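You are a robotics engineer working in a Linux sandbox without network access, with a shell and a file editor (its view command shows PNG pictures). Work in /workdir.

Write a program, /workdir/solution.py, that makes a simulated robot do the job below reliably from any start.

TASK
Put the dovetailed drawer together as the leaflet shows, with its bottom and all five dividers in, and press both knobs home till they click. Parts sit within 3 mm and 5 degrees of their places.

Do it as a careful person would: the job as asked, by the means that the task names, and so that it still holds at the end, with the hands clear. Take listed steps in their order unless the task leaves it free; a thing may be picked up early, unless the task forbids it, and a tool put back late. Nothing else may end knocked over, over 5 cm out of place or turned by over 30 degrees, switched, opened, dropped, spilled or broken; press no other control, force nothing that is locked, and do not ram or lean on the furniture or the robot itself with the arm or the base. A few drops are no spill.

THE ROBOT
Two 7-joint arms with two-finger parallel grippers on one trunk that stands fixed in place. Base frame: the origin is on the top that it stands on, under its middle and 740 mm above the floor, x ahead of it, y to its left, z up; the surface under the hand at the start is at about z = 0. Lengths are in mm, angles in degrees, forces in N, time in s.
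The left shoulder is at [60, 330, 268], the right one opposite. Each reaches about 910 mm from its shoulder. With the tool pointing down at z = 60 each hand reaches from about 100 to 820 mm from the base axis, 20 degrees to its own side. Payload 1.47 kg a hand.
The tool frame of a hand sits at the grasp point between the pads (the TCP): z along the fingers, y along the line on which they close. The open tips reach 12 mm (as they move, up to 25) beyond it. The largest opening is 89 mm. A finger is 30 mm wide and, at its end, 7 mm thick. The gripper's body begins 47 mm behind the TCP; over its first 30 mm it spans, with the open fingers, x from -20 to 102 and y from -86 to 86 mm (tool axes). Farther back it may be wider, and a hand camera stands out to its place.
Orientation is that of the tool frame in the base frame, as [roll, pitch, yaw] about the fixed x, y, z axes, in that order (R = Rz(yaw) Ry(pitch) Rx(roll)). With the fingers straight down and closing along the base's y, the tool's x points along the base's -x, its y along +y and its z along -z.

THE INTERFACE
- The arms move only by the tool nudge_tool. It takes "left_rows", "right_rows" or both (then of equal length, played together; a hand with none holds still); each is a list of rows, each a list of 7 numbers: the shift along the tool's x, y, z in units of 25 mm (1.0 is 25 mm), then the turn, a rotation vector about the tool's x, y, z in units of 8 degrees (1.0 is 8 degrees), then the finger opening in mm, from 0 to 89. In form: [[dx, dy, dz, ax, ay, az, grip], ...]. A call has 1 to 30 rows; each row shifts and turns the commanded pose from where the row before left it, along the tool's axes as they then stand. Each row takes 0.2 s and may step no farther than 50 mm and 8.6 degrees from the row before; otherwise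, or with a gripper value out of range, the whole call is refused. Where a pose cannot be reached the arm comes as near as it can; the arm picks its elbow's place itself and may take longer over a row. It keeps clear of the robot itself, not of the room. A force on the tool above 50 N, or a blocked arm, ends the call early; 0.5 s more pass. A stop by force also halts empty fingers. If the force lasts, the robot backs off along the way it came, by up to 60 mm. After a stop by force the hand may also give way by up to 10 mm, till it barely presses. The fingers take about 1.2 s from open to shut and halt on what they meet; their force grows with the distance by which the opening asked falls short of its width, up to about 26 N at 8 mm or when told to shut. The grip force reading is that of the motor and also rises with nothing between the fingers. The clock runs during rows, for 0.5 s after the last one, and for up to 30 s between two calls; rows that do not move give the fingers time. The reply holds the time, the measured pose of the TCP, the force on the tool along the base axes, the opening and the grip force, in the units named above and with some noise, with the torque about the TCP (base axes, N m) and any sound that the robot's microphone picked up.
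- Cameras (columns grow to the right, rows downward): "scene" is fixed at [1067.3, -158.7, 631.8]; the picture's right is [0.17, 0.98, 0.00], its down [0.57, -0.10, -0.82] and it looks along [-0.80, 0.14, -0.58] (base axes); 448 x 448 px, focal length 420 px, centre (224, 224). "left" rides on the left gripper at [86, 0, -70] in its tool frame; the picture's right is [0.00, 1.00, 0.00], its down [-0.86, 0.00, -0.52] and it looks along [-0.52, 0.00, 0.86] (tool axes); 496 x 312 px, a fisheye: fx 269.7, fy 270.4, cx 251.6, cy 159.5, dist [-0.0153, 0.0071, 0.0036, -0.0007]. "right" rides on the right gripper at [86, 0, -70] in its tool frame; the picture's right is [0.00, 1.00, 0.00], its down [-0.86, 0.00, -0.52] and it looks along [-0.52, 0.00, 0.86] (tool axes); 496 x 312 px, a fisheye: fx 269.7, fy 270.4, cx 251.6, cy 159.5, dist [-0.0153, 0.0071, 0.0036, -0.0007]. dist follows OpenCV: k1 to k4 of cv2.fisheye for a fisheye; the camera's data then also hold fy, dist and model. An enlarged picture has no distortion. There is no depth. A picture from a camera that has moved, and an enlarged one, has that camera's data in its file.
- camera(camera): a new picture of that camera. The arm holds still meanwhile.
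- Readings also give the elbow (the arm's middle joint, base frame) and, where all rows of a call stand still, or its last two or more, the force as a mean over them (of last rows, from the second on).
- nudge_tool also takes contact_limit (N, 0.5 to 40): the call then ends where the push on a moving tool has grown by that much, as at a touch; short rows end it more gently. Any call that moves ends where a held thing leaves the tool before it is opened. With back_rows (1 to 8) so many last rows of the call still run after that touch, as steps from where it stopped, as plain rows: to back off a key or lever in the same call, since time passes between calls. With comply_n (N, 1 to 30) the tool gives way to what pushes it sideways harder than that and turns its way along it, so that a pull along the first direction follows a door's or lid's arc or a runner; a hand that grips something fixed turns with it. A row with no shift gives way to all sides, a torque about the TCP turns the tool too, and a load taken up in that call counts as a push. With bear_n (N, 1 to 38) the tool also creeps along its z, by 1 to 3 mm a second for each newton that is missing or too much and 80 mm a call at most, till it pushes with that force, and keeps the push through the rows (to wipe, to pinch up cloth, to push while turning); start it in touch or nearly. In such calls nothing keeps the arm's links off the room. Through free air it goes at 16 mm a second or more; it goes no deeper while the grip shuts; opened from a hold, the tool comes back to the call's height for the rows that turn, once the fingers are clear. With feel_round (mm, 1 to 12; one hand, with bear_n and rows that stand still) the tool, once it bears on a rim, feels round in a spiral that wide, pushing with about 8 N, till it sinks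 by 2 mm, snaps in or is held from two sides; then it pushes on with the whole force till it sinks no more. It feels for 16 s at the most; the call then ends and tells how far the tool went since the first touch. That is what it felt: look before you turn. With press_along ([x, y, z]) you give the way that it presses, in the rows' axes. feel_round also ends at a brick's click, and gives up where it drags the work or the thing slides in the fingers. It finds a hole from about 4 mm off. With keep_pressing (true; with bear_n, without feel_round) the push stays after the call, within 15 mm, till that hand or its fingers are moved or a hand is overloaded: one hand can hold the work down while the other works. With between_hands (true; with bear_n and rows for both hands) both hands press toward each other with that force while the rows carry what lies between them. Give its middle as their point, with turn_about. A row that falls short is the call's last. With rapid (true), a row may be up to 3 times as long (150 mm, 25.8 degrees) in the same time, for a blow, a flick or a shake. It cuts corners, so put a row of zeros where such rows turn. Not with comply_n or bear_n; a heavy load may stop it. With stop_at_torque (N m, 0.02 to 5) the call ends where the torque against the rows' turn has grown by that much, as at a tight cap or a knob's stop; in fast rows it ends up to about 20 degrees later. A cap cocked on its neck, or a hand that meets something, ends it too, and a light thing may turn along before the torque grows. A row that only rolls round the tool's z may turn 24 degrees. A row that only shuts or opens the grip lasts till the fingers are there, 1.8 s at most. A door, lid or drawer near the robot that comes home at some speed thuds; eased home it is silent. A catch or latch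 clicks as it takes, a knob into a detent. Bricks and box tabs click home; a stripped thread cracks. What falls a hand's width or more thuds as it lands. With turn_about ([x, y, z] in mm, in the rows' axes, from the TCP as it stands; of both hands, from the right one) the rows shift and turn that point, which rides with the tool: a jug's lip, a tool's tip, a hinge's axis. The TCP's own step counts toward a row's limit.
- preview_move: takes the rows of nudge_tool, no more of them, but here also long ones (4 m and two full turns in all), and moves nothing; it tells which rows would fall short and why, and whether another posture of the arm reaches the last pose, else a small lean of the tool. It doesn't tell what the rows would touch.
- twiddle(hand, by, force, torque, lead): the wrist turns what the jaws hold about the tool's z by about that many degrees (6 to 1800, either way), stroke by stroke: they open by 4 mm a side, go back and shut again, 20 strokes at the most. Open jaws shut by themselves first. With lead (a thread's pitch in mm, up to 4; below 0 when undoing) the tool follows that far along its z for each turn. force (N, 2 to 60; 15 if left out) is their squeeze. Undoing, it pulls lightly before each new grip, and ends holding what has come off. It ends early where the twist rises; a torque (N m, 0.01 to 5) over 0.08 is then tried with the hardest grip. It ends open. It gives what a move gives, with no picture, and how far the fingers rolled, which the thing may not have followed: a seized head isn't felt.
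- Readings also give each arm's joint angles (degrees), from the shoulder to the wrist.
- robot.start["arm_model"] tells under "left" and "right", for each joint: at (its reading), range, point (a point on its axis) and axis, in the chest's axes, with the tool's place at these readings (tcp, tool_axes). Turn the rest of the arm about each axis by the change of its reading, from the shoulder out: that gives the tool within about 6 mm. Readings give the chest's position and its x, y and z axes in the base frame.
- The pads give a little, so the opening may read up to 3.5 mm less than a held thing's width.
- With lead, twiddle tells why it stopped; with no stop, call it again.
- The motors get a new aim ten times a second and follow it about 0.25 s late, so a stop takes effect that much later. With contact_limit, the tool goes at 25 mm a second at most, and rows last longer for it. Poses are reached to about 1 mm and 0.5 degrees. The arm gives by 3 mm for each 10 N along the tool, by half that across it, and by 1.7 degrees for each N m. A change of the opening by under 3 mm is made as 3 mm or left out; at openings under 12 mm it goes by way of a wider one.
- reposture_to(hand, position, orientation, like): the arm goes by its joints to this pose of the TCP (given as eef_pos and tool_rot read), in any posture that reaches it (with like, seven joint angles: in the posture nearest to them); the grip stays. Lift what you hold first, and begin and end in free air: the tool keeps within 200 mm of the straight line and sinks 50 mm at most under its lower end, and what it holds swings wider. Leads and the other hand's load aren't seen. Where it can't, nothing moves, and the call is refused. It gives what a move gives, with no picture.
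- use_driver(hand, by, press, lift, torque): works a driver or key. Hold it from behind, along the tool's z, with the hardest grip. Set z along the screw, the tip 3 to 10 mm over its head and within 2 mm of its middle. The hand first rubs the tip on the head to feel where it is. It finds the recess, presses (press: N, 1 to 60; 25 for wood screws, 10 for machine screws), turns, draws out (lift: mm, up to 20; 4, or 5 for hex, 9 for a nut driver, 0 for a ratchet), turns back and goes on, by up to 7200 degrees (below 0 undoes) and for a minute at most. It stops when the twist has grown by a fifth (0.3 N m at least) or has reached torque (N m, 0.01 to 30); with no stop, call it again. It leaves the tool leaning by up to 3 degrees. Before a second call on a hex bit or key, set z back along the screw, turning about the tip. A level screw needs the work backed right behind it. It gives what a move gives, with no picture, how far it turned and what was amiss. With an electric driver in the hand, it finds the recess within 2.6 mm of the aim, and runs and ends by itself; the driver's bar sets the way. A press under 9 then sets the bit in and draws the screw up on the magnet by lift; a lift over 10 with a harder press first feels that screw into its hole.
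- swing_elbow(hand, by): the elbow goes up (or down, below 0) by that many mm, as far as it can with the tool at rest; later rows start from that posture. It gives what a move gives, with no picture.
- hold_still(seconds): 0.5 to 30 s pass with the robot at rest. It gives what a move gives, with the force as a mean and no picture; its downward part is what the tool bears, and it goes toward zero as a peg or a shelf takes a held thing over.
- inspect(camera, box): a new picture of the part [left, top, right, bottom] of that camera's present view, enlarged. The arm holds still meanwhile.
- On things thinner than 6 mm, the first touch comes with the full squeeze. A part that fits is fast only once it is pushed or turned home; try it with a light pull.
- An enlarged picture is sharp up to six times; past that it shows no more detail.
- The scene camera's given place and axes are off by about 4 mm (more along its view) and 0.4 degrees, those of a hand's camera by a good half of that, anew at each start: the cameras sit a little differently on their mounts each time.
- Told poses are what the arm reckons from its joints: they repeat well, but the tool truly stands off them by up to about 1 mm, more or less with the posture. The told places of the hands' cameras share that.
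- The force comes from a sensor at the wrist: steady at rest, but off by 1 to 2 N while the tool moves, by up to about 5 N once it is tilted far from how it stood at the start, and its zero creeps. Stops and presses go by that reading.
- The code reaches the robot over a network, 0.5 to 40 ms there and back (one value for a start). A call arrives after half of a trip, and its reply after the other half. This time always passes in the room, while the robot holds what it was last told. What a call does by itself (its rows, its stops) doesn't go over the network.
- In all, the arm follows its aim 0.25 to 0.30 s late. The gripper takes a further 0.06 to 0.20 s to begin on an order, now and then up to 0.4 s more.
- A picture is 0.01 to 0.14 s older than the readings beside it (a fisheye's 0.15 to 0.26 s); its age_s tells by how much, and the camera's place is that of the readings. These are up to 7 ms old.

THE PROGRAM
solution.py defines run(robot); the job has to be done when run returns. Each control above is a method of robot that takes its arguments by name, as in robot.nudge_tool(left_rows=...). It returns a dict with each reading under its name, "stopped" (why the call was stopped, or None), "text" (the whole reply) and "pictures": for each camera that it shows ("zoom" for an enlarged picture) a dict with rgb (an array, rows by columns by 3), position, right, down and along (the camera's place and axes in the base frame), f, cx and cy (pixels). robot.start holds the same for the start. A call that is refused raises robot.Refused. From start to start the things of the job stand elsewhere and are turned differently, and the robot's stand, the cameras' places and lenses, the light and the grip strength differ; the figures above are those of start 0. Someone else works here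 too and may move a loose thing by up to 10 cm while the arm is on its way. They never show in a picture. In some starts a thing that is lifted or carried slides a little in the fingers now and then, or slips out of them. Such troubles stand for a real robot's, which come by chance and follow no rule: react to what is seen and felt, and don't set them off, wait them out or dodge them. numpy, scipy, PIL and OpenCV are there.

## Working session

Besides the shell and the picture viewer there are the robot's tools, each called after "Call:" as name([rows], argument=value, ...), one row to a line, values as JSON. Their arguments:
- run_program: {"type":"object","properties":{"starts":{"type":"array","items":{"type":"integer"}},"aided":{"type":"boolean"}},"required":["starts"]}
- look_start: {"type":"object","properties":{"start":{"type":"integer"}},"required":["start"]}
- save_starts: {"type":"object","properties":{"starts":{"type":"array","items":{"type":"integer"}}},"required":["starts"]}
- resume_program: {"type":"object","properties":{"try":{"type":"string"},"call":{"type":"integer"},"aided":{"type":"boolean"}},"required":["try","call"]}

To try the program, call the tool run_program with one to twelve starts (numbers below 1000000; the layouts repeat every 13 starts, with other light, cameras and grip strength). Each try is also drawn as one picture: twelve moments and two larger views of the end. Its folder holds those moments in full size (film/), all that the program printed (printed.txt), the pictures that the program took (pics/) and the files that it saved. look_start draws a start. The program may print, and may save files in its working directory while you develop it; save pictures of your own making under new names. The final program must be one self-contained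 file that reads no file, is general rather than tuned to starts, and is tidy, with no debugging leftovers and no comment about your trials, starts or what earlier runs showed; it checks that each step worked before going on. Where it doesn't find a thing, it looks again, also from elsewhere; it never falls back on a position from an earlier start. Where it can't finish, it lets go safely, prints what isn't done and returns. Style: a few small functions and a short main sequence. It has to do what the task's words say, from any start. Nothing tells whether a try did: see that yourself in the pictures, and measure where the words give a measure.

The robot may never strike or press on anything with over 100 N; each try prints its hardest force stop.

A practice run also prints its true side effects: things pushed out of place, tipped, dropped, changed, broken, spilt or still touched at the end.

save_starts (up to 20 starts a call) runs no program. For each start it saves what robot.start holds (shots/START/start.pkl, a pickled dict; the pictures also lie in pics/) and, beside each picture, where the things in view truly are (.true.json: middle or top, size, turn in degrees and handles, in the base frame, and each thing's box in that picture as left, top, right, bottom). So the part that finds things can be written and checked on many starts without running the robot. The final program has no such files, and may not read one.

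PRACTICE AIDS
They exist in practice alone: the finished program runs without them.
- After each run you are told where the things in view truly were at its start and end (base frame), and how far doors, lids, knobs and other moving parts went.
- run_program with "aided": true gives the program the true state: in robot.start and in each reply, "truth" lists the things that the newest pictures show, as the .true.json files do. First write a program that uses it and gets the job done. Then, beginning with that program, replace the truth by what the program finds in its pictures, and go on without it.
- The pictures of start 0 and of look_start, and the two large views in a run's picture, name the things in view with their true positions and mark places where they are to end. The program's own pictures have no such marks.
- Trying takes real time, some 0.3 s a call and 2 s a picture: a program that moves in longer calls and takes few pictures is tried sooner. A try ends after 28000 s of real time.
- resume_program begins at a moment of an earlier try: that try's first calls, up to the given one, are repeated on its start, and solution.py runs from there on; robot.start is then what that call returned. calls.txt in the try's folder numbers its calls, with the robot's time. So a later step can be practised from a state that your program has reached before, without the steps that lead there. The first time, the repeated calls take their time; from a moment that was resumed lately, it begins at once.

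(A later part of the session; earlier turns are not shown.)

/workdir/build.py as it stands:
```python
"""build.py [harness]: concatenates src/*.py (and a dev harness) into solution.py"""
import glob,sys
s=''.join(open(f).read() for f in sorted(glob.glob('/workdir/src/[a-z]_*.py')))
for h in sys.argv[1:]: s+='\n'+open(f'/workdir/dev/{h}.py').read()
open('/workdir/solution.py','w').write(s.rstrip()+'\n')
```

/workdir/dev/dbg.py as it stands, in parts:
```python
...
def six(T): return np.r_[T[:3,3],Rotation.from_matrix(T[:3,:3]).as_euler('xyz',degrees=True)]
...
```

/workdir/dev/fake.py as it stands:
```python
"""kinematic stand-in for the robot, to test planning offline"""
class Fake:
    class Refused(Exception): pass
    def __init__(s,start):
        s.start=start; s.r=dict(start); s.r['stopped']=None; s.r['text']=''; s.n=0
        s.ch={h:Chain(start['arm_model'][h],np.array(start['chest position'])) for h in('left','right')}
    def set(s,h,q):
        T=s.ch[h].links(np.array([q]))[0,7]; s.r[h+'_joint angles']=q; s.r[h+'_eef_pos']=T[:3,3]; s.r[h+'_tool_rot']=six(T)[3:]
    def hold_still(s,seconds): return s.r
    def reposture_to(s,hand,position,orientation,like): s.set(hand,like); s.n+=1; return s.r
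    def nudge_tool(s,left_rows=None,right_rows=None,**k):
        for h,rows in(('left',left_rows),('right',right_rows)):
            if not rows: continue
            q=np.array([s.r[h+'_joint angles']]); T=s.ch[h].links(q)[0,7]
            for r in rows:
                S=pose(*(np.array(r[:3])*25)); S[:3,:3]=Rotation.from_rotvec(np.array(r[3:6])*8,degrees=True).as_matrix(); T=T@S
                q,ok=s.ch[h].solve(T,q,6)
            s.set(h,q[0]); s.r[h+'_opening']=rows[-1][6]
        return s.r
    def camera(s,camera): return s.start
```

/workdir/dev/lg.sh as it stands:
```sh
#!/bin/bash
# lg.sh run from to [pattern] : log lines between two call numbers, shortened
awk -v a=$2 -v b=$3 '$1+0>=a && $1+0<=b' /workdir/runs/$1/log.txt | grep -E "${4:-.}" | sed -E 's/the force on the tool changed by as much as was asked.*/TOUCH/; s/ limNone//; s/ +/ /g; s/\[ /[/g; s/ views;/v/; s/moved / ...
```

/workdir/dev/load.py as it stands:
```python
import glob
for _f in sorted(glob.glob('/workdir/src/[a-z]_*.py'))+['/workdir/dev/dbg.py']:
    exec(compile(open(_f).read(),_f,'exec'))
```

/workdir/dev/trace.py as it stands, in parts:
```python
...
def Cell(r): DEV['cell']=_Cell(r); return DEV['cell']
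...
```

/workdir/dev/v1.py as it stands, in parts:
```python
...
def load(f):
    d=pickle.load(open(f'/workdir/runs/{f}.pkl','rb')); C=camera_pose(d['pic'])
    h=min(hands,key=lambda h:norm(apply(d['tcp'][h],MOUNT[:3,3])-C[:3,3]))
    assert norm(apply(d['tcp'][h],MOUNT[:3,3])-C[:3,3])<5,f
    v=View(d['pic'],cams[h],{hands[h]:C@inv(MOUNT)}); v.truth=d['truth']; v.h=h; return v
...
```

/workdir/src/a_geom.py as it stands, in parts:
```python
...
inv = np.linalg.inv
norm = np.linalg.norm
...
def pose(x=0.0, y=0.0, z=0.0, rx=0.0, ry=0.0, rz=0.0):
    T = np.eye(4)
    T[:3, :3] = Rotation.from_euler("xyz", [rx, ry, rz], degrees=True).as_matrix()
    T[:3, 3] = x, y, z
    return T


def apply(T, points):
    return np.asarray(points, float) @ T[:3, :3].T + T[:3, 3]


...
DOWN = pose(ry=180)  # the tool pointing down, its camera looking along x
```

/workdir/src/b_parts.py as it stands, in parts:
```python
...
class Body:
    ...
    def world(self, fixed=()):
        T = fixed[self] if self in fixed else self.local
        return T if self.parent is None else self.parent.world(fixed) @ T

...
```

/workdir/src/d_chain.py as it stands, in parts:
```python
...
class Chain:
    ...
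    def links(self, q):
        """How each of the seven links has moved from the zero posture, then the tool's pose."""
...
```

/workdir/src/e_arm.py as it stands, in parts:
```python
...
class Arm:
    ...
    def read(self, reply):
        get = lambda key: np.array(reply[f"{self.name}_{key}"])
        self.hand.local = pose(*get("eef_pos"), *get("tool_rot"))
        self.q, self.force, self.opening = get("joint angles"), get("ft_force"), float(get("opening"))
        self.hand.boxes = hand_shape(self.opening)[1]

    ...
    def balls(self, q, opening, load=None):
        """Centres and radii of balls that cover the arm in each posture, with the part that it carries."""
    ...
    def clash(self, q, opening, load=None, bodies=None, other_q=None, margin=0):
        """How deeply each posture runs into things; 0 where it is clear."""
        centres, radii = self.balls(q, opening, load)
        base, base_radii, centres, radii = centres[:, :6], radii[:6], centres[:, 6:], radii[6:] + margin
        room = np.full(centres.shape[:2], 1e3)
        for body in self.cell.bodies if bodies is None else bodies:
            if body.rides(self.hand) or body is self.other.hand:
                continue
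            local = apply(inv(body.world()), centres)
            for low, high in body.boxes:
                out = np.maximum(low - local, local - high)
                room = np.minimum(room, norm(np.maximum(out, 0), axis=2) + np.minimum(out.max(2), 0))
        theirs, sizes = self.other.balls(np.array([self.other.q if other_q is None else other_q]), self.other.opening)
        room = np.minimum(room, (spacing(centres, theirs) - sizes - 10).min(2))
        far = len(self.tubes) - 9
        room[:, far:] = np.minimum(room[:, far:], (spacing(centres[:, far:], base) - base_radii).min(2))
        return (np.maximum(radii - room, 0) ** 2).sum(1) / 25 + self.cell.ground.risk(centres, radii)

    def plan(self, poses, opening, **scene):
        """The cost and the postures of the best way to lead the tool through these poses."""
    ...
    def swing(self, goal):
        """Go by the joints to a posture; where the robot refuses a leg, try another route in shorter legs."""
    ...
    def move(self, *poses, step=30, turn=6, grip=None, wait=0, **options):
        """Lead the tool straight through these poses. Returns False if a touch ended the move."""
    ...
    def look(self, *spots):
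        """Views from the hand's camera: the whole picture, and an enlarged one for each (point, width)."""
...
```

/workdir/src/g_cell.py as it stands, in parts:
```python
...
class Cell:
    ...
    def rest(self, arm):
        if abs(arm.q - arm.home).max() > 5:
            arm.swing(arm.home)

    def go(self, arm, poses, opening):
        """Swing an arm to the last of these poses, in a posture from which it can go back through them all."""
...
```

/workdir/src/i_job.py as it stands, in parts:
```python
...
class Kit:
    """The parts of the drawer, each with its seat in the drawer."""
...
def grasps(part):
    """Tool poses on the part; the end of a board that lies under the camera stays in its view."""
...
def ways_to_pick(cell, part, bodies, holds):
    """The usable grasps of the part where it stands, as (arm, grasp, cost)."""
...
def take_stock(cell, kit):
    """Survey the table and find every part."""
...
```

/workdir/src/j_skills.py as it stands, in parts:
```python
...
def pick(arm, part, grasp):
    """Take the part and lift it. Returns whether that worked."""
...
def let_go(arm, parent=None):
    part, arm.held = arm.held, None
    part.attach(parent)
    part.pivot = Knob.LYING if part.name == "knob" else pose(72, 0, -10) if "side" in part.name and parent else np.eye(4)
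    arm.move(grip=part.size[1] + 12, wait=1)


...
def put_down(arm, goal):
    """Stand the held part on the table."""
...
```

```bash
cd /workdir && for s in 0 1 2 3; do python3 - <<E
import json,glob
t=json.load(open(glob.glob('shots/$s/pics/*scene.true.json')[0]))
t=t if isinstance(t,list) else t.get('things',t)
for x in t:
    print({k:v for k,v in x.items() if k not in('box',)})
print()
E
done | cut -c1-260 | head -40; cat dev/dbg.py; cat runs/018_start34/log.txt | grep -n "back" | head -40
```

```text
{'name': 'oak drawer front', 'centre': [326.0, -101.0, 31.0], 'size': [232.0, 62.0, 18.0], 'yaw': 8.0, 'tilt': 90, 'foot_top_z': [0.0, 62.0]}
{'name': 'left drawer side', 'centre': [407.0, 84.0, 31.0], 'size': [14.0, 152.0, 62.0], 'yaw': -6.0, 'tilt': 0, 'foot_top_z': [0.0, 62.0]}
{'name': 'right drawer side', 'centre': [541.0, 60.0, 31.0], 'size': [14.0, 152.0, 62.0], 'yaw': -15.0, 'tilt': 0, 'foot_top_z': [0.0, 62.0]}
{'name': 'drawer back', 'centre': [611.0, 104.0, 25.0], 'size': [193.0, 12.0, 50.0], 'yaw': 95.0, 'tilt': 0, 'foot_top_z': [0.0, 50.0]}
{'name': 'plywood drawer bottom', 'centre': [117.0, 170.0, 84.0], 'size': [193.0, 143.0, 5.0], 'yaw': 23.0, 'tilt': 93, 'foot_top_z': [12.0, 155.0]}
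{'name': 'long divider', 'centre': [144.0, 107.0, 32.0], 'size': [188.0, 5.0, 40.0], 'yaw': 23.0, 'tilt': 0, 'foot_top_z': [12.0, 52.0]}
{'name': 'long divider', 'centre': [130.0, 140.0, 32.0], 'size': [188.0, 5.0, 40.0], 'yaw': 23.0, 'tilt': 0, 'foot_top_z': [12.0, 52.0]}
{'name': 'short divider', 'centre': [187.0, 8.0, 32.0], 'size': [117.0, 5.0, 40.0], 'yaw': 23.0, 'tilt': 0, 'foot_top_z': [12.0, 52.0]}
{'name': 'short divider', 'centre': [172.0, 41.0, 32.0], 'size': [117.0, 5.0, 40.0], 'yaw': 23.0, 'tilt': 0, 'foot_top_z': [12.0, 52.0]}
{'name': 'short divider', 'centre': [158.0, 74.0, 32.0], 'size': [117.0, 5.0, 40.0], 'yaw': 23.0, 'tilt': 0, 'foot_top_z': [12.0, 52.0]}
{'name': 'walnut knob', 'centre': [536.0, -174.0, 10.0], 'size': [25.0, 25.0, 37.0], 'yaw': -55.0, 'tilt': 75, 'foot_top_z': [-9.0, 29.0]}
{'name': 'walnut knob', 'centre': [261.0, -191.0, 10.0], 'size': [25.0, 25.0, 37.0], 'yaw': -16.0, 'tilt': 75, 'foot_top_z': [-9.0, 29.0]}
{'name': 'dovetailed drawer leaflet', 'centre': [399.0, 346.0, 133.0], 'size': [420.0, 193.0, 265.0], 'yaw': -1.0, 'tilt': 0, 'foot_top_z': [0.0, 265.0]}
{'name': 'knob block', 'centre': [520.0, -65.0, 8.0], 'size': [96.0, 40.0, 16.0], 'yaw': 0.0, 'tilt': 0, 'foot_top_z': [0.0, 16.0]}
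{'name': 'divider rack', 'centre': [151.0, 91.0, 13.0], 'size': [92.0, 216.0, 26.0], 'yaw': 23.0, 'tilt': 0, 'foot_top_z': [0.0, 26.0]}

{'name': 'oak drawer front', 'centre': [238.0, -87.0, 31.0], 'size': [232.0, 62.0, 18.0], 'yaw': -92.0, 'tilt': 90, 'foot_top_z': [0.0, 62.0]}
{'name': 'left drawer side', 'centre': [412.0, -253.0, 31.0], 'size': [14.0, 152.0, 62.0], 'yaw': -73.0, 'tilt': 0, 'foot_top_z': [0.0, 62.0]}
{'name': 'right drawer side', 'centre': [355.0, -348.0, 31.0], 'size': [14.0, 152.0, 62.0], 'yaw': -97.0, 'tilt': 0, 'foot_top_z': [0.0, 62.0]}
{'name': 'drawer back', 'centre': [290.0, -400.0, 25.0], 'size': [193.0, 12.0, 50.0], 'yaw': 5.0, 'tilt': 0, 'foot_top_z': [0.0, 50.0]}
{'name': 'plywood drawer bottom', 'centre': [396.0, 201.0, 84.0], 'size': [193.0, 143.0, 5.0], 'yaw': -61.0, 'tilt': 93, 'foot_top_z': [12.0, 155.0]}
{'name': 'long divider', 'centre': [336.0, 168.0, 32.0], 'size': [188.0, 5.0, 40.0], 'yaw': -61.0, 'tilt': 0, 'foot_top_z': [12.0, 52.0]}
{'name': 'long divider', 'centre': [368.0, 186.0, 32.0], 'size': [188.0, 5.0, 40.0], 'yaw': -61.0, 'tilt': 0, 'foot_top_z': [12.0, 52.0]}
{'name': 'short divider', 'centre': [242.0, 116.0, 32.0], 'size': [117.0, 5.0, 40.0], 'yaw': -61.0, 'tilt': 0, 'foot_top_z': [12.0, 52.0]}
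{'name': 'short divider', 'centre': [273.0, 134.0, 32.0], 'size': [117.0, 5.0, 40.0], 'yaw': -61.0, 'tilt': 0, 'foot_top_z': [12.0, 52.0]}
{'name': 'short divider', 'centre': [305.0, 151.0, 32.0], 'size': [117.0, 5.0, 40.0], 'yaw': -61.0, 'tilt': 0, 'foot_top_z': [12.0, 52.0]}
{'name': 'walnut knob', 'centre': [109.0, -159.0, 10.0], 'size': [25.0, 25.0, 37.0], 'yaw': -50.0, 'tilt': 75, 'foot_top_z': [-9.0, 29.0]}
{'name': 'walnut knob', 'centre': [302.0, -193.0, 10.0], 'size': [25.0, 25.0, 37.0], 'yaw': -59.0, 'tilt': 75, 'foot_top_z': [-9.0, 29.0]}
{'name': 'dovetailed drawer leaflet', 'centre': [625.0, -190.0, 133.0], 'size': [420.0, 193.0, 265.0], 'yaw': -95.0, 'tilt': 0, 'foot_top_z': [0.0, 265.0]}
{'name': 'knob block', 'centre': [235.0, -320.0, 8.0], 'size': [96.0, 40.0, 16.0], 'yaw': -90.0, 'tilt': 0, 'foot_top_z': [0.0, 16.0]}
{'name': 'divider rack', 'centre': [320.0, 160.0, 13.0], 'size': [92.0, 216.0, 26.0], 'yaw': -61.0, 'tilt': 0, 'foot_top_z': [0.0, 26.0]}
{'name': 'cup hinge', 'centre': [365.0, 347.0, 38.0], 'size': [60.0, 35.0, 76.0], 'yaw': -78.0, 'tilt': 0, 'foot_top_z': [0.0, 76.0]}

{'name': 'oak drawer front', 'centre': [200.0, -56.0, 31.0], 'size': [232.0, 62.0, 18.0], 'yaw': -70.0, 'tilt': 90, 'foot_top_z': [0.0, 62.0]}
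{'name': 'left drawer side', 'centre': [297.0, -239.0, 31.0], 'size': [14.0, 152.0, 62.0], 'yaw': -102.0, 'tilt': 0, 'foot_top_z': [0.0, 62.0]}
{'name': 'right drawer side', 'centre': [342.0, -307.0, 31.0], 'size': [14.0, 152.0, 62.0], 'yaw': -89.0, 'tilt': 0, 'foot_top_z': [0.0, 62.0]}
{'name': 'drawer back', 'centre': [287.0, -359.0, 25.0], 'size': [193.0, 12.0, 50.0], 'yaw': 5.0, 'tilt': 0, 'foot_top_z': [0.0, 50.0]}
{'name': 'plywood drawer bottom', 'centre': [394.0, 169.0, 84.0], 'size': [193.0, 143.0, 5.0], 'yaw': -123.0, 'tilt': 93, 'foot_top_z': [12.0, 155.0]}
{'name': 'long divider', 'centre': [336.0, 206.0, 32.0], 'size': [188.0, 5.0, 40.0], 'yaw': -123.0, 'tilt': 0, 'foot_top_z': [12.0, 52.0]}
{'name': 'long divider', 'centre': [366.0, 187.0, 32.0], 'size': [188.0, 5.0, 40.0], 'yaw': -123.0, 'tilt': 0, 'foot_top_z': [12.0, 52.0]}
"""development helpers (not part of the final program)"""
import pickle, sys, glob
from PIL import Image
np.set_printoptions(precision=2, suppress=True, linewidth=170)
def overlay(view, bodies, shown=None, k=2):
    im=cv2.resize(view.picture['rgb'],None,fx=k,fy=k,interpolation=cv2.INTER_CUBIC).copy()
    for b in shown or bodies:
        if not b.size: continue
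        t=Trace(view,b,bodies,1)
        for p,a in zip(t.pixels,t.along):
            q=(p+0.5)*k-0.5
            cv2.line(im,tuple(np.rint((q-a*1.2)*16).astype(int)),tuple(np.rint((q+a*1.2)*16).astype(int)),(0,255,0),1,cv2.LINE_AA,4)
    return im
def tile(ims,nc,name='pics/m.png'):
    h=max(i.shape[0] for i in ims); w=max(i.shape[1] for i in ims)
    W=np.zeros((h*((len(ims)+nc-1)//nc),w*nc,3),np.uint8)
    for k,i in enumerate(ims): W[h*(k//nc):h*(k//nc)+i.shape[0],w*(k%nc):w*(k%nc)+i.shape[1]]=i
    Image.fromarray(W).save(name)
def six(T): return np.r_[T[:3,3],Rotation.from_matrix(T[:3,:3]).as_euler('xyz',degrees=True)]
def true_pose(t):
    c=t['centre']; n=t['name']; yaw=t['yaw']+(90 if 'side' in n else 0)
    return pose(c[0],c[1],t['foot_top_z'][0],rz=yaw)
323:318 347s Traceback (most recent call last):
```

```bash
cd /workdir && cat > dev/x3.py <<'E'
from PIL import Image
def peek(arm,eye,target):
    d=np.subtract(target,eye); d=d/norm(d); x=np.cross(d,(0,0,1)); x/=norm(x); T=pose(*eye); T[:3,:3]=np.transpose([x,np.cross(d,x),d])
    plans=[arm.plan([T@pose(rz=r)@inv(arm.mount)],0) for r in (0,90,-90,180)]
    c,p=min(plans,key=lambda p:p[0]); log('peek',c)
    if c>100: return None
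    arm.swing(p[0]); return arm.look((target,75))[1].picture['rgb']
def _run(robot):
    cell,kit=Cell(robot),Kit(); take_stock(cell,kit); ims=[]
    for part in (kit.back,kit.dividers[0],kit.dividers[-1],kit.sides[0]):
        picks=sorted(ways_to_pick(cell,part,cell.bodies,grasps(part)),key=lambda p:p[2]); arm,grasp,_=picks[0]
        was=part.world()
        if not pick(arm,part,grasp): continue
        s=1 if arm.name=='left' else -1
        G=pose(420,60*s,330,rz=90*s*(1 if 'side' in part.name else -1))@DOWN
        cell.go(arm,[G],20); o=arm.other; o.move(grip=0,wait=1)
        L=part.size[0]/2; W=part.world(); e=min((-1,1),key=lambda e:s*apply(W,(e*L,0,0))[1]); h=part.size[2]
        for eye in ((e*(L+110),60,-20),(e*(L+20),-120,h/2-10),(e*(L+150),0,h/2)):
            im=peek(o,apply(W,eye),apply(W,(e*(L-5),0,h/2)))
            ims.append(np.zeros((496,496,3),np.uint8) if im is None else im)
        cell.rest(o); arm.move(grip=89,wait=1) if 0 else None
        try: put_down(arm,was)
        except Trouble as t: log(t); let_go(arm)
        cell.rest(arm)
        Image.fromarray(np.vstack([np.hstack(ims[k:k+3]) for k in range(0,len(ims),3)])).save('mine.png')
E
python3 build.py trace x3
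```

```text
(no output)
```

Call:
run_program(starts=[34], aided=true)

```text
start 34: the program ran to its end; ended at 206 s after 146 calls; force stops 0; side effects: none; picture: runs/021_start34/film.png
truly, at the start (base frame, mm): oak drawer front middle [292.0, 240.0, 31.0], turned 38.0 degrees; left drawer side middle [239.0, 344.0, 31.0], turned 71.0 degrees; right drawer side middle [340.0, 490.0, 31.0], turned 35.0 degrees; drawer back middle [399.0, 526.0, 25.0], turned 143.0 degrees; plywood drawer bottom middle [12.0, 185.0, 84.0], turned 52.0 degrees; long divider middle [66.0, 142.0, 32.0], turned 52.0 degrees; long divider middle [38.0, 164.0, 32.0], turned 52.0 degrees; short divider middle [151.0, 75.0, 32.0], turned 52.0 degrees; short divider middle [123.0, 97.0, 32.0], turned 52.0 degrees; short divider middle [94.0, 120.0, 32.0], turned 52.0 degrees; walnut knob middle [175.0, 271.0, 10.0], turned -129.0 degrees; walnut knob middle [127.0, 424.0, 10.0], turned 33.0 degrees; knob block middle [414.0, 392.0, 8.0], turned 45.0 degrees; dovetailed drawer leaflet middle [46.0, 582.0, 133.0], turned 42.0 degrees
truly, at the end (base frame, mm): oak drawer front middle [292.0, 240.0, 31.0], turned 38.0 degrees; left drawer side middle [239.0, 344.0, 31.0], turned 71.0 degrees; right drawer side middle [340.0, 490.0, 31.0], turned 35.0 degrees; drawer back middle [399.0, 525.0, 25.0], turned 143.0 degrees; plywood drawer bottom middle [12.0, 185.0, 84.0], turned 52.0 degrees; long divider middle [66.0, 142.0, 32.0], turned 52.0 degrees; long divider middle [38.0, 164.0, 32.0], turned 52.0 degrees; short divider middle [151.0, 75.0, 32.0], turned 52.0 degrees; short divider middle [123.0, 97.0, 32.0], turned 52.0 degrees; short divider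 middle [94.0, 120.0, 32.0], turned 52.0 degrees; walnut knob middle [175.0, 271.0, 10.0], turned -129.0 degrees; walnut knob middle [127.0, 424.0, 10.0], turned 33.0 degrees; divider rack middle [80.0, 131.0, 13.0], turned 52.0 degrees; cup hinge middle [-150.0, 13.0, 38.0], turned 57.0 degrees; hinge cover middle [-47.0, -90.0, 5.0], turned 40.0 degrees; dovetailed drawer leaflet middle [46.0, 582.0, 133.0], turned 42.0 degrees
ENDED 141 Trouble('the left arm is refused its way')
calls 141 t 205.8
```

View /workdir/runs/021_start34/mine.png

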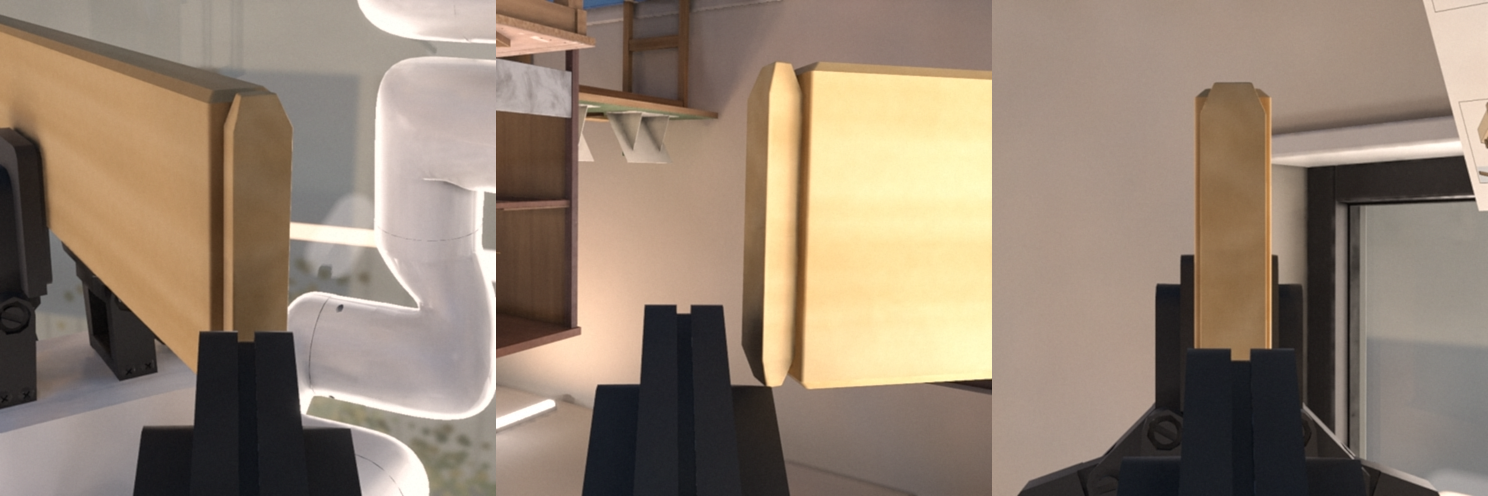

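```bash
cd /workdir && dev/lg.sh 021_start34 60 150 "REFUSED|peek|>>|<<" | tail -40
```

```text
63 86s << take_stock 
63 86s >> pick left back
86 136s << pick left back True
88 141s peek 0.1871666588582387
93 146s peek 0.9064488287205288
98 151s peek 0.17180647787036807
106 161s >> put_down left
119 174s << put_down left 
120 176s >> pick left long divider
124 183s REFUSED reposture_to it found no way there; nothing [48.1 -41.2 22.1 156.2 -163.9 -63.8 -70.5] [4.9 -47.1 -3.1 141.5 -96.7 2.7 -2.1]
126 186s REFUSED reposture_to it found no way there; nothing [48.1 -41.2 22.1 156.2 -163.9 -63.8 -70.5] [37.3 -39.5 7. 146.4 -137.6 -44.4 -50.2]
129 190s REFUSED reposture_to it found no way there; nothing [48.1 -41.2 22.1 156.2 -163.9 -63.8 -70.5] [42.3 -45.9 13. 140.7 -148.3 -56. -71.2]
136 199s REFUSED reposture_to it found no way there; nothing [48.1 -41.2 22.1 156.2 -163.9 -63.8 -70.5] [61.2 -48.2 -2. 155.1 -153.2 -62.5 -85. ]
141 206s REFUSED reposture_to it found no way there; nothing [48.1 -41.2 22.1 156.2 -163.9 -63.8 -70.5] [52.9 -43.3 40.7 148.5 -169.6 -63.8 -72.5]
```

```bash
cd /workdir && grep -h REFUSED runs/*/log.txt | cut -c1-220 | sort | uniq | head -30; grep -l REFUSED runs/*/log.txt; python3 - <<'E'
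import pickle,numpy as np
s=pickle.load(open('runs/021_start34/start.pkl','rb'))
print(np.array(s['arm_model']['left']['range']).T); print(np.array(s['arm_model']['right']['range']).T)
E
grep -n "reposture" runs/021_start34/calls.txt | tail -3; cat runs/021_start34/printed.txt
```

```text
120 176s REFUSED reposture_to it found no way there; nothing moved
122 177s REFUSED reposture_to it found no way there; nothing moved
124 183s REFUSED reposture_to it found no way there; nothing moved [  48.1  -41.2   22.1  156.2 -163.9  -63.8  -70.5] [  4.9 -47.1  -3.1 141.5 -96.7   2.7  -2.1]
126 186s REFUSED reposture_to it found no way there; nothing moved [  48.1  -41.2   22.1  156.2 -163.9  -63.8  -70.5] [  37.3  -39.5    7.   146.4 -137.6  -44.4  -50.2]
129 190s REFUSED reposture_to it found no way there; nothing moved [  48.1  -41.2   22.1  156.2 -163.9  -63.8  -70.5] [  42.3  -45.9   13.   140.7 -148.3  -56.   -71.2]
136 199s REFUSED reposture_to it found no way there; nothing moved [  48.1  -41.2   22.1  156.2 -163.9  -63.8  -70.5] [  61.2  -48.2   -2.   155.1 -153.2  -62.5  -85. ]
141 206s REFUSED reposture_to it found no way there; nothing moved [  48.1  -41.2   22.1  156.2 -163.9  -63.8  -70.5] [  52.9  -43.3   40.7  148.5 -169.6  -63.8  -72.5]
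250 306s REFUSED reposture_to it found no way there; nothing moved
36 47s REFUSED reposture_to it found no way there; nothing moved
runs/016_start26/log.txt
runs/018_start34/log.txt
runs/018_start9/log.txt
runs/021_start34/log.txt
[[-175. -116. -175.   -3. -175.  -95. -175.]
 [ 175.  118.  175.  181.  175.  178.  175.]]
[[-175. -116. -175.   -3. -175.  -95. -175.]
 [ 175.  118.  175.  181.  175.  178.  175.]]
139:139 203.3 s reposture_to
140:140 204.7 s reposture_to
141:141 205.8 s reposture_to
ENDED 141 Trouble('the left arm is refused its way')
calls 141 t 205.8
```

View /workdir/runs/021_start34/film.png

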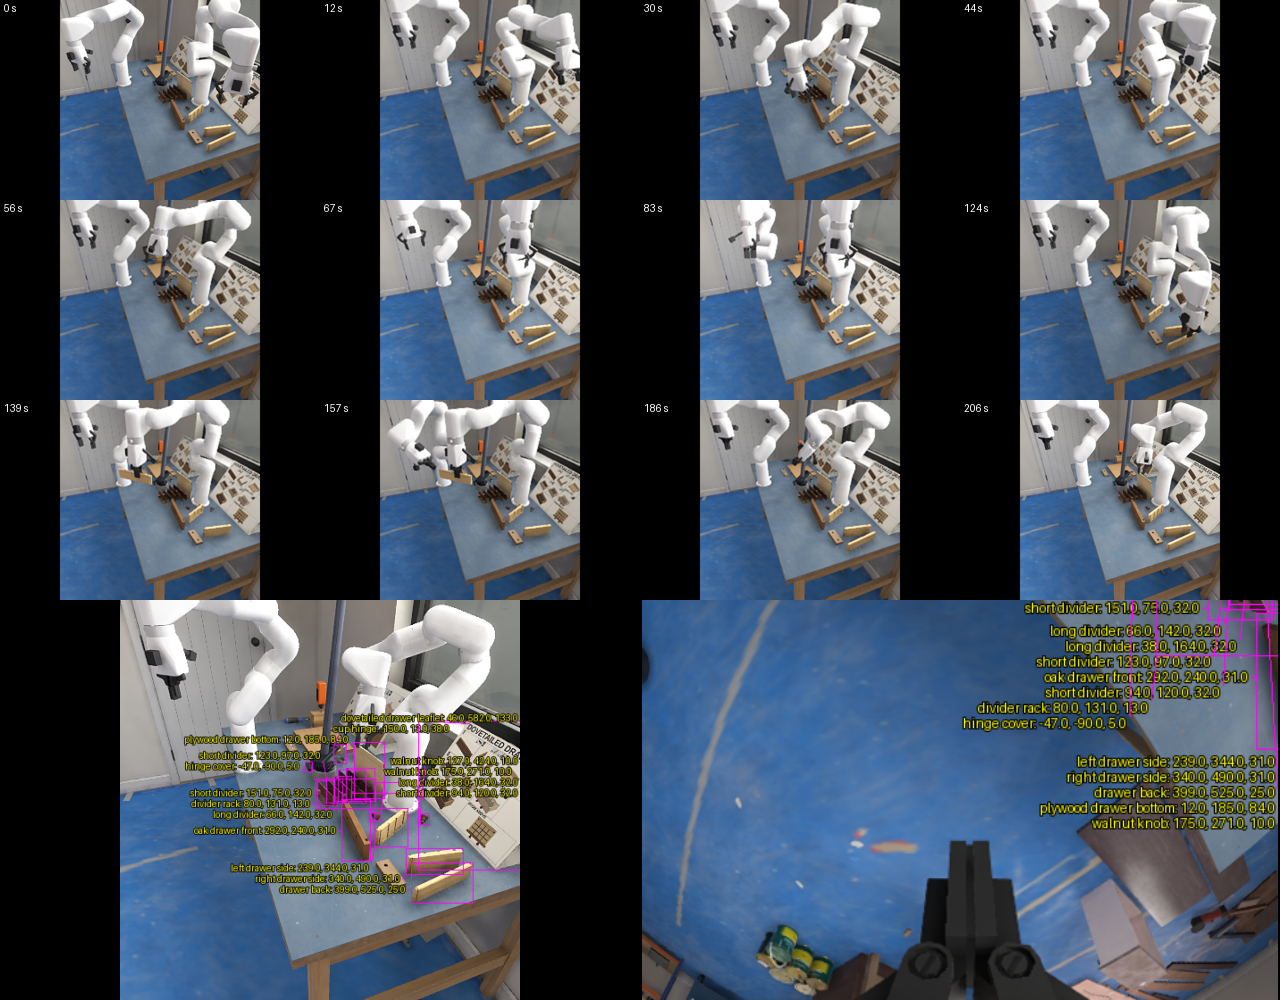

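```bash
cd /workdir && cat > /tmp/a.py <<'E'
exec(open('/workdir/dev/load.py').read()); exec(open('/workdir/dev/fake.py').read())
c=Cell(Fake(pickle.load(open('runs/021_start34/start.pkl','rb')))); a=c.arms[0]
Q=np.array([[48.1,-41.2,22.1,156.2,-163.9,-63.8,-70.5],[61.2,-48.2,-2.,155.1,-153.2,-62.5,-85.],[52.9,-43.3,40.7,148.5,-169.6,-63.8,-72.5],[42.3,-45.9,13.,140.7,-148.3,-56.,-71.2]])
C,r=a.balls(Q,23); L=np.r_[a.link,[7]*(len(r)-len(a.link))]
print(a.chain.point)
for q,cc in zip(Q,C):
    print(q,six(a.chain.links(q[None])[0,7]))
    D=norm(cc[:,None]-cc[None],axis=2)-r[:,None]-r[None]
    for i in (0,1,2,3):
        print('  link',i,[ (j,round(D[L==i][:,L==j].min())) for j in (3,4,5,7) if j>i+1])
    loc=cc; 
    for low,high in c.stand.boxes:
        out=np.maximum(low-loc,loc-high); d=norm(np.maximum(out,0),axis=1)-r; print('  stand',d.min().round(),L[d.argmin()])
E
python3 /tmp/a.py
```

```text
[[  60.1   329.9   267.9 ]
 [  60.1   329.9   267.9 ]
 [  60.12  329.89  560.98]
 [ 112.6   329.91  560.91]
 [  35.03  329.91  903.37]
 [  35.03  329.91  903.37]
 [ -41.    329.92 1000.45]]
[  48.1  -41.2   22.1  156.2 -163.9  -63.8  -70.5] [  63.03  198.21  189.03 -179.95    0.04   51.69]
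  link 0 [(3, 100), (4, 152), (5, 38), (7, 0)]
  link 1 [(3, -61), (4, 175), (5, 79), (7, 23)]
  link 2 [(4, 241), (5, 166), (7, 234)]
  link 3 [(5, -86), (7, 58)]
  stand 137.0 7
  stand 54.0 4
[  61.2  -48.2   -2.   155.1 -153.2  -62.5  -85. ] [ 33.54 146.46 249.39 174.13  27.65  44.2 ]
  link 0 [(3, 104), (4, 157), (5, 57), (7, 27)]
  link 1 [(3, -61), (4, 166), (5, 87), (7, 50)]
  link 2 [(4, 241), (5, 167), (7, 240)]
  link 3 [(5, -83), (7, 58)]
  stand 128.0 7
  stand 96.0 7
[  52.9  -43.3   40.7  148.5 -169.6  -63.8  -72.5] [ 50.89 170.88 211.41 170.23 -14.69  27.33]
  link 0 [(3, 127), (4, 190), (5, 72), (7, 44)]
  link 1 [(3, -61), (4, 207), (5, 111), (7, 76)]
  link 2 [(4, 241), (5, 166), (7, 233)]
  link 3 [(5, -86), (7, 58)]
  stand 120.0 7
  stand 28.0 3
[  42.3  -45.9   13.   140.7 -148.3  -56.   -71.2] [ 95.48  61.48 317.34 160.42  29.93  60.88]
  link 0 [(3, 146), (4, 228), (5, 140), (7, 102)]
  link 1 [(3, -61), (4, 229), (5, 157), (7, 137)]
  link 2 [(4, 241), (5, 171), (7, 261)]
  link 3 [(5, -74), (7, 58)]
  stand 158.0 7
  stand 51.0 7
```

```bash
cd /workdir && sed -i 's/(spacing(centres\[:, far:\], base) - base_radii).min(2))/(spacing(centres[:, far:], base) - base_radii - 20 + margin).min(2))/' src/e_arm.py && grep -n "base_radii" src/e_arm.py && sed -i 's/for part in (kit.back,kit.dividers\[0\],kit.dividers\[-1\],kit.sides\[0\]):/for part in (kit.dividers[1],kit.dividers[-1],kit.sides[0]):/; s/arm.look((target,75))/arm.look((target,60))/; s/o.move(grip=0,wait=1)/o.move(grip=89,wait=1)/; s/\],0) for r in/],89) for r in/' dev/x3.py && python3 - <<'E'
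import re
s=open('/workdir/dev/x3.py').read()
s=s.replace("        try: put_down(arm,was)\n        except Trouble as t: log(t); let_go(arm)\n","        let_go(arm); part.local=pose(-3000)\n")
s=s.replace("e=min((-1,1),key=lambda e:s*apply(W,(e*L,0,0))[1])","e=min((-1,1),key=lambda e:s*apply(W,(e*L,0,0))[1])")
s=s.replace("(e*(L+20),-120,h/2-10)","(e*(L-20),-130,h/2-20)")
open('/workdir/dev/x3.py','w').write(s)
E
python3 build.py trace x3
```

```text
63:        base, base_radii, centres, radii = centres[:, :6], radii[:6], centres[:, 6:], radii[6:] + margin
75:        room[:, far:] = np.minimum(room[:, far:], (spacing(centres[:, far:], base) - base_radii - 20 + margin).min(2))
```

Call:
run_program(starts=[27], aided=true)

```text
start 27: the program ran to its end; ended at 312 s after 231 calls; force stops 0; side effects: none; picture: runs/022_start27/film.png
truly, at the start (base frame, mm): oak drawer front middle [238.0, -87.0, 31.0], turned -92.0 degrees; left drawer side middle [412.0, -253.0, 31.0], turned -73.0 degrees; right drawer side middle [355.0, -348.0, 31.0], turned -97.0 degrees; drawer back middle [290.0, -400.0, 25.0], turned 5.0 degrees; plywood drawer bottom middle [396.0, 201.0, 84.0], turned -61.0 degrees; long divider middle [336.0, 168.0, 32.0], turned -61.0 degrees; long divider middle [368.0, 186.0, 32.0], turned -61.0 degrees; short divider middle [242.0, 116.0, 32.0], turned -61.0 degrees; short divider middle [273.0, 134.0, 32.0], turned -61.0 degrees; short divider middle [305.0, 151.0, 32.0], turned -61.0 degrees; walnut knob middle [109.0, -159.0, 10.0], turned -50.0 degrees; walnut knob middle [302.0, -193.0, 10.0], turned -59.0 degrees; dovetailed drawer leaflet middle [625.0, -190.0, 133.0], turned -95.0 degrees; knob block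 middle [235.0, -320.0, 8.0], turned -90.0 degrees; divider rack middle [320.0, 160.0, 13.0], turned -61.0 degrees
truly, at the end (base frame, mm): oak drawer front middle [238.0, -87.0, 31.0], turned -92.0 degrees; left drawer side middle [460.0, 6.0, 11.0], turned -92.0 degrees; right drawer side middle [355.0, -348.0, 31.0], turned -97.0 degrees; drawer back middle [290.0, -400.0, 25.0], turned 5.0 degrees; plywood drawer bottom middle [406.0, 207.0, 83.0], turned -61.0 degrees; long divider middle [408.0, -42.0, 3.0], turned 93.0 degrees; long divider middle [470.0, 64.0, 17.0], turned 136.0 degrees; short divider middle [461.0, -119.0, 5.0], turned 108.0 degrees; short divider middle [275.0, 134.0, 32.0], turned -61.0 degrees; short divider middle [306.0, 152.0, 32.0], turned -61.0 degrees; walnut knob middle [109.0, -159.0, 10.0], turned -50.0 degrees; walnut knob middle [302.0, -193.0, 10.0], turned -59.0 degrees; cup hinge middle [365.0, 347.0, 38.0], turned -78.0 degrees; cup hinge middle [445.0, 347.0, 38.0], turned -99.0 degrees; hinge cover middle [282.0, 347.0, 5.0], turned -84.0 degrees; knob block middle [235.0, -320.0, 8.0], turned -90.0 degrees
truly, parts that move: way bar (green end pushed in: it drives in; red: o slides from -5 (shut) to 5 (open) mm: 5 at the start, 5 to 5 on the way, 5 at the end; electric cross screwdriver shaft turns from 0 (shut) to 360 (open) degrees: -0 at the start, -0 to -0 on the way, -0 at the end
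calls 231 t 312.3
```

View /workdir/runs/022_start27/mine.png

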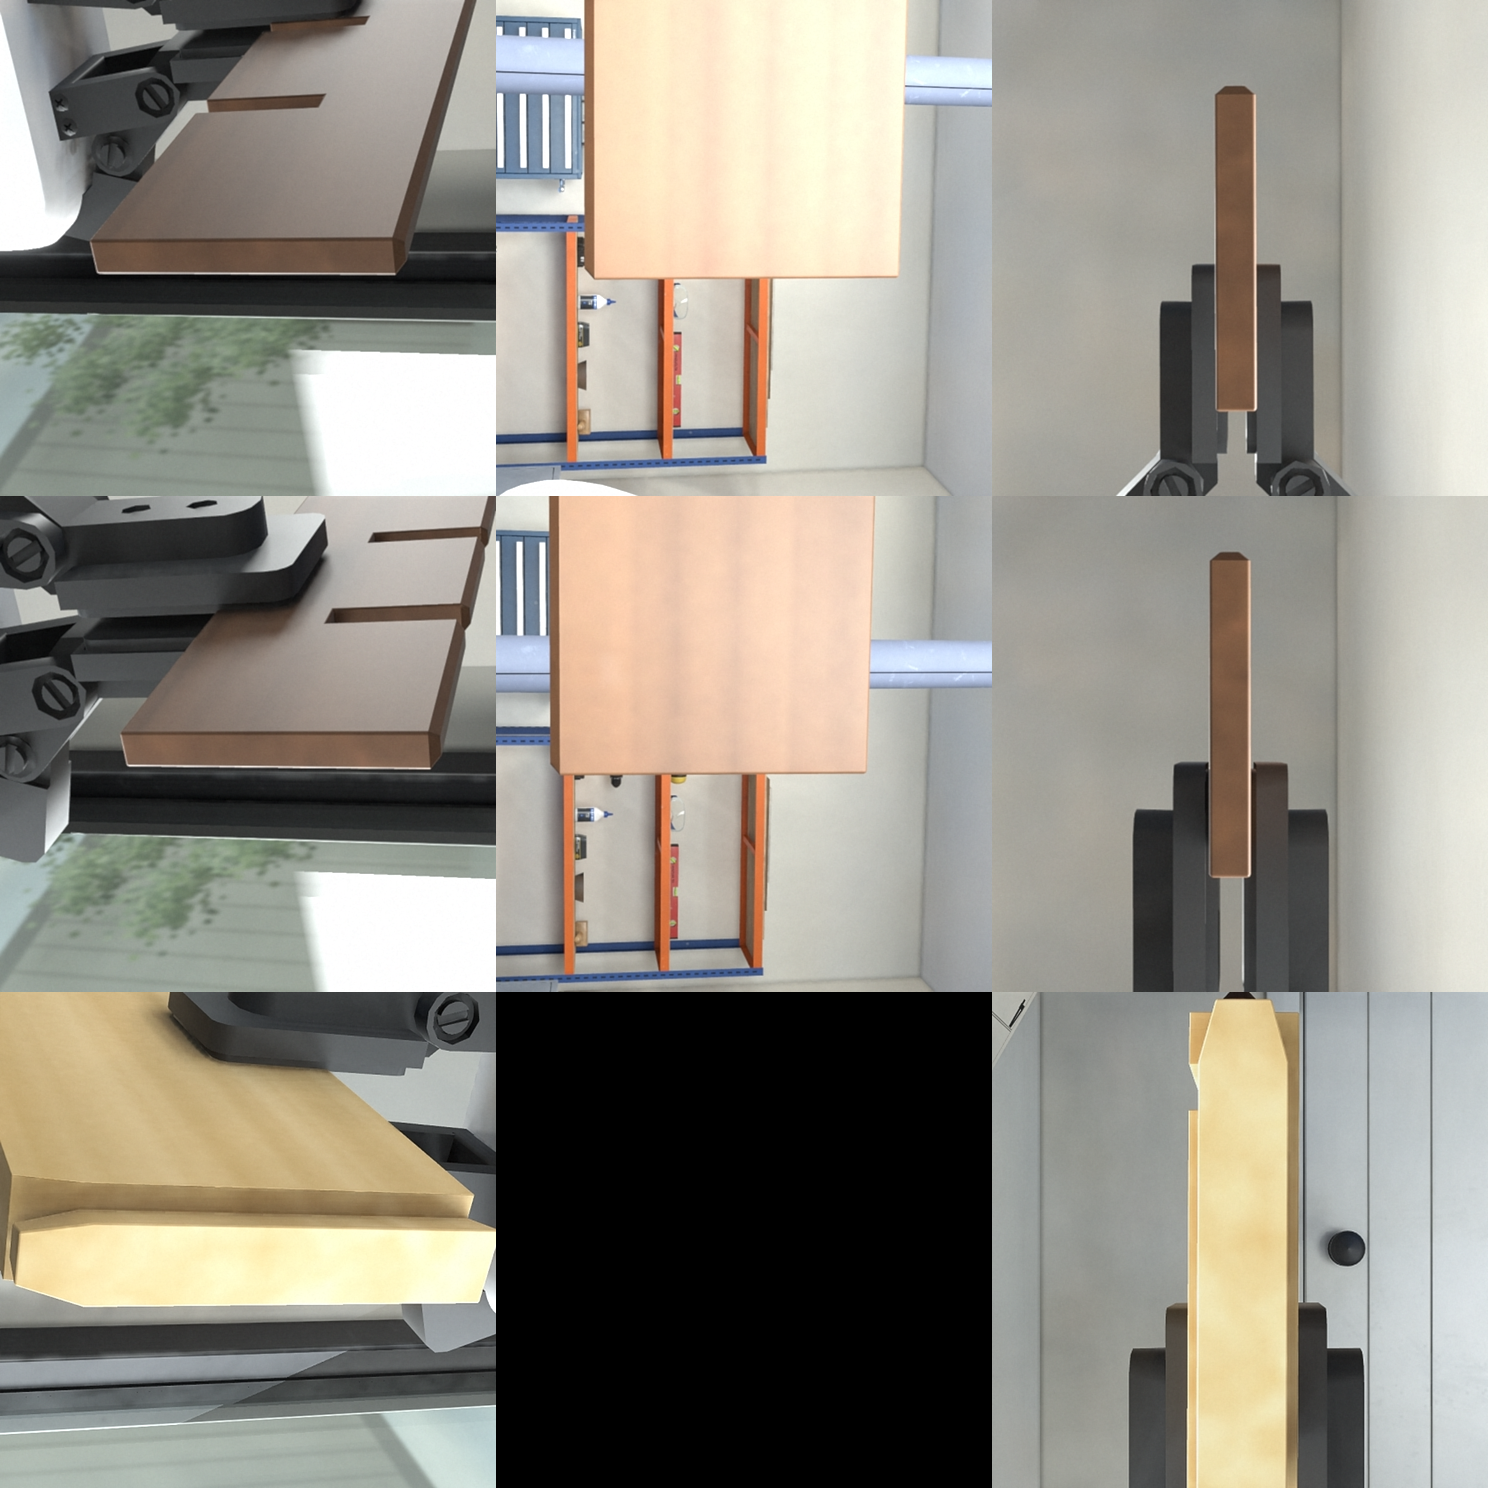

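```bash
cd /workdir && W=230 dev/lg.sh 022_start27 60 160 | grep -v "^[0-9]* [0-9]*s repos" | head -70
```

```text
96 133s << take_stock 
96 133s >> pick right long divider
97 164s nudge r n1 pos [349.4 -329.8 400. ] rot [179.9 0. 180. ] F [-0.6 -0.2 -0.1] M [0.04, -0.08, -0.01] o 23.2 
101 172s nudge r n1 pos [326.9 184.2 189.2] rot [180. -0.1 118.9] F [-0.5 -0.3 -0.4] M [0.06, -0.07, 0.0] o 23.2 
106 174s nudge r n4 pos [327.8 184.3 94.5] rot [179.8 0. 118.9] F [-0.4 0. -0.1] M [0.02, -0.06, 0.01] o 23.2 
111 176s nudge r n1 pos [328.1 184.9 89. ] rot [179.2 -0.1 118.9] F [-0.8 -0.1 -0.9] M [0.03, -0.12, 0.0] o 23.2 
112 178s nudge r n8 lim5 pos [327.8 184.5 59.3] rot [179.2 0. 118.9] F [-0.7 -0.5 -0.4] M [0.07, -0.11, -0.01] o 23.2 
113 179s nudge r n1 pos [327.9 184.7 59.8] rot [179.2 -0.1 118.9] F [-0.7 -0.3 -0.5] M [0.04, -0.11, -0.01] o 23.2 
114 180s nudge r n1 pos [327.6 184.6 59.6] rot [179.3 -0.1 118.9] F [-1.3 -0.5 -0.4] M [-0.01, -0.04, -0.03] o 4.8 
115 182s nudge r n4 pos [327.9 184.2 84.4] rot [179.2 -0.1 118.9] F [-0.7 0. -0.5] M [0.01, -0.1, -0.02] o 4.8 
116 183s nudge r n4 pos [327.4 184.6 188.7] rot [179.3 -0.1 118.9] F [-0.3 -0.5 -1.1] M [0.07, -0.04, -0.01] o 4.8 
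116 183s << pick right long divider True
120 190s nudge l n1 pos [349.7 329.7 399.8] rot [179.8 -0.1 179.8] F [0.1 0.1 -0.2] M [0.01, 0.02, -0.01] o 88.8 
120 190s peek 0.37311917010108264
125 194s peek 0.16317012763706146
131 200s peek 0.17462552200603013
140 210s nudge r n1 pos [420.2 -59.9 329.8] rot [179.9 -0.1 -89.8] F [-0.2 -0.1 -0.9] M [0.03, -0.02, -0.01] o 16.8 {'heard': 'thud'} ['heard: thud']
142 213s >> pick right short divider
143 215s nudge r n1 pos [349.9 -329.7 400.2] rot [179.8 0. 179.9] F [-0.2 -0.3 -0.7] M [0.06, -0.03, -0.01] o 22.8 
147 222s nudge r n1 pos [241.7 115.9 189.5] rot [-180. 0.1 119. ] F [-0.4 -0.4 -0.5] M [0.07, -0.05, 0.0] o 22.8 
152 224s nudge r n4 pos [242.7 117.5 94.8] rot [179.7 0.2 119. ] F [-0.5 -0.2 -0.6] M [0.03, -0.06, 0.0] o 22.8 
157 226s nudge r n1 pos [243.4 116.3 88.6] rot [179.7 0.2 119. ] F [-0.4 0.3 -0.2] M [-0.03, -0.06, 0.0] o 22.8 
158 229s nudge r n8 lim5 pos [243.4 116.5 58.5] rot [179.7 0.2 119. ] F [-0.3 -0.4 -0.5] M [0.07, -0.03, 0.0] o 22.8 
159 229s nudge r n1 pos [243.4 116.7 59. ] rot [179.7 0.1 119. ] F [-0.4 -0.4 -0.4] M [0.07, -0.06, 0.0] o 22.8 
160 230s nudge r n1 pos [243.4 116.7 58.9] rot [179.7 0.1 119. ] F [-0.4 -0.3 -0.5] M [0.06, -0.05, 0.0] o 22.8 
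```

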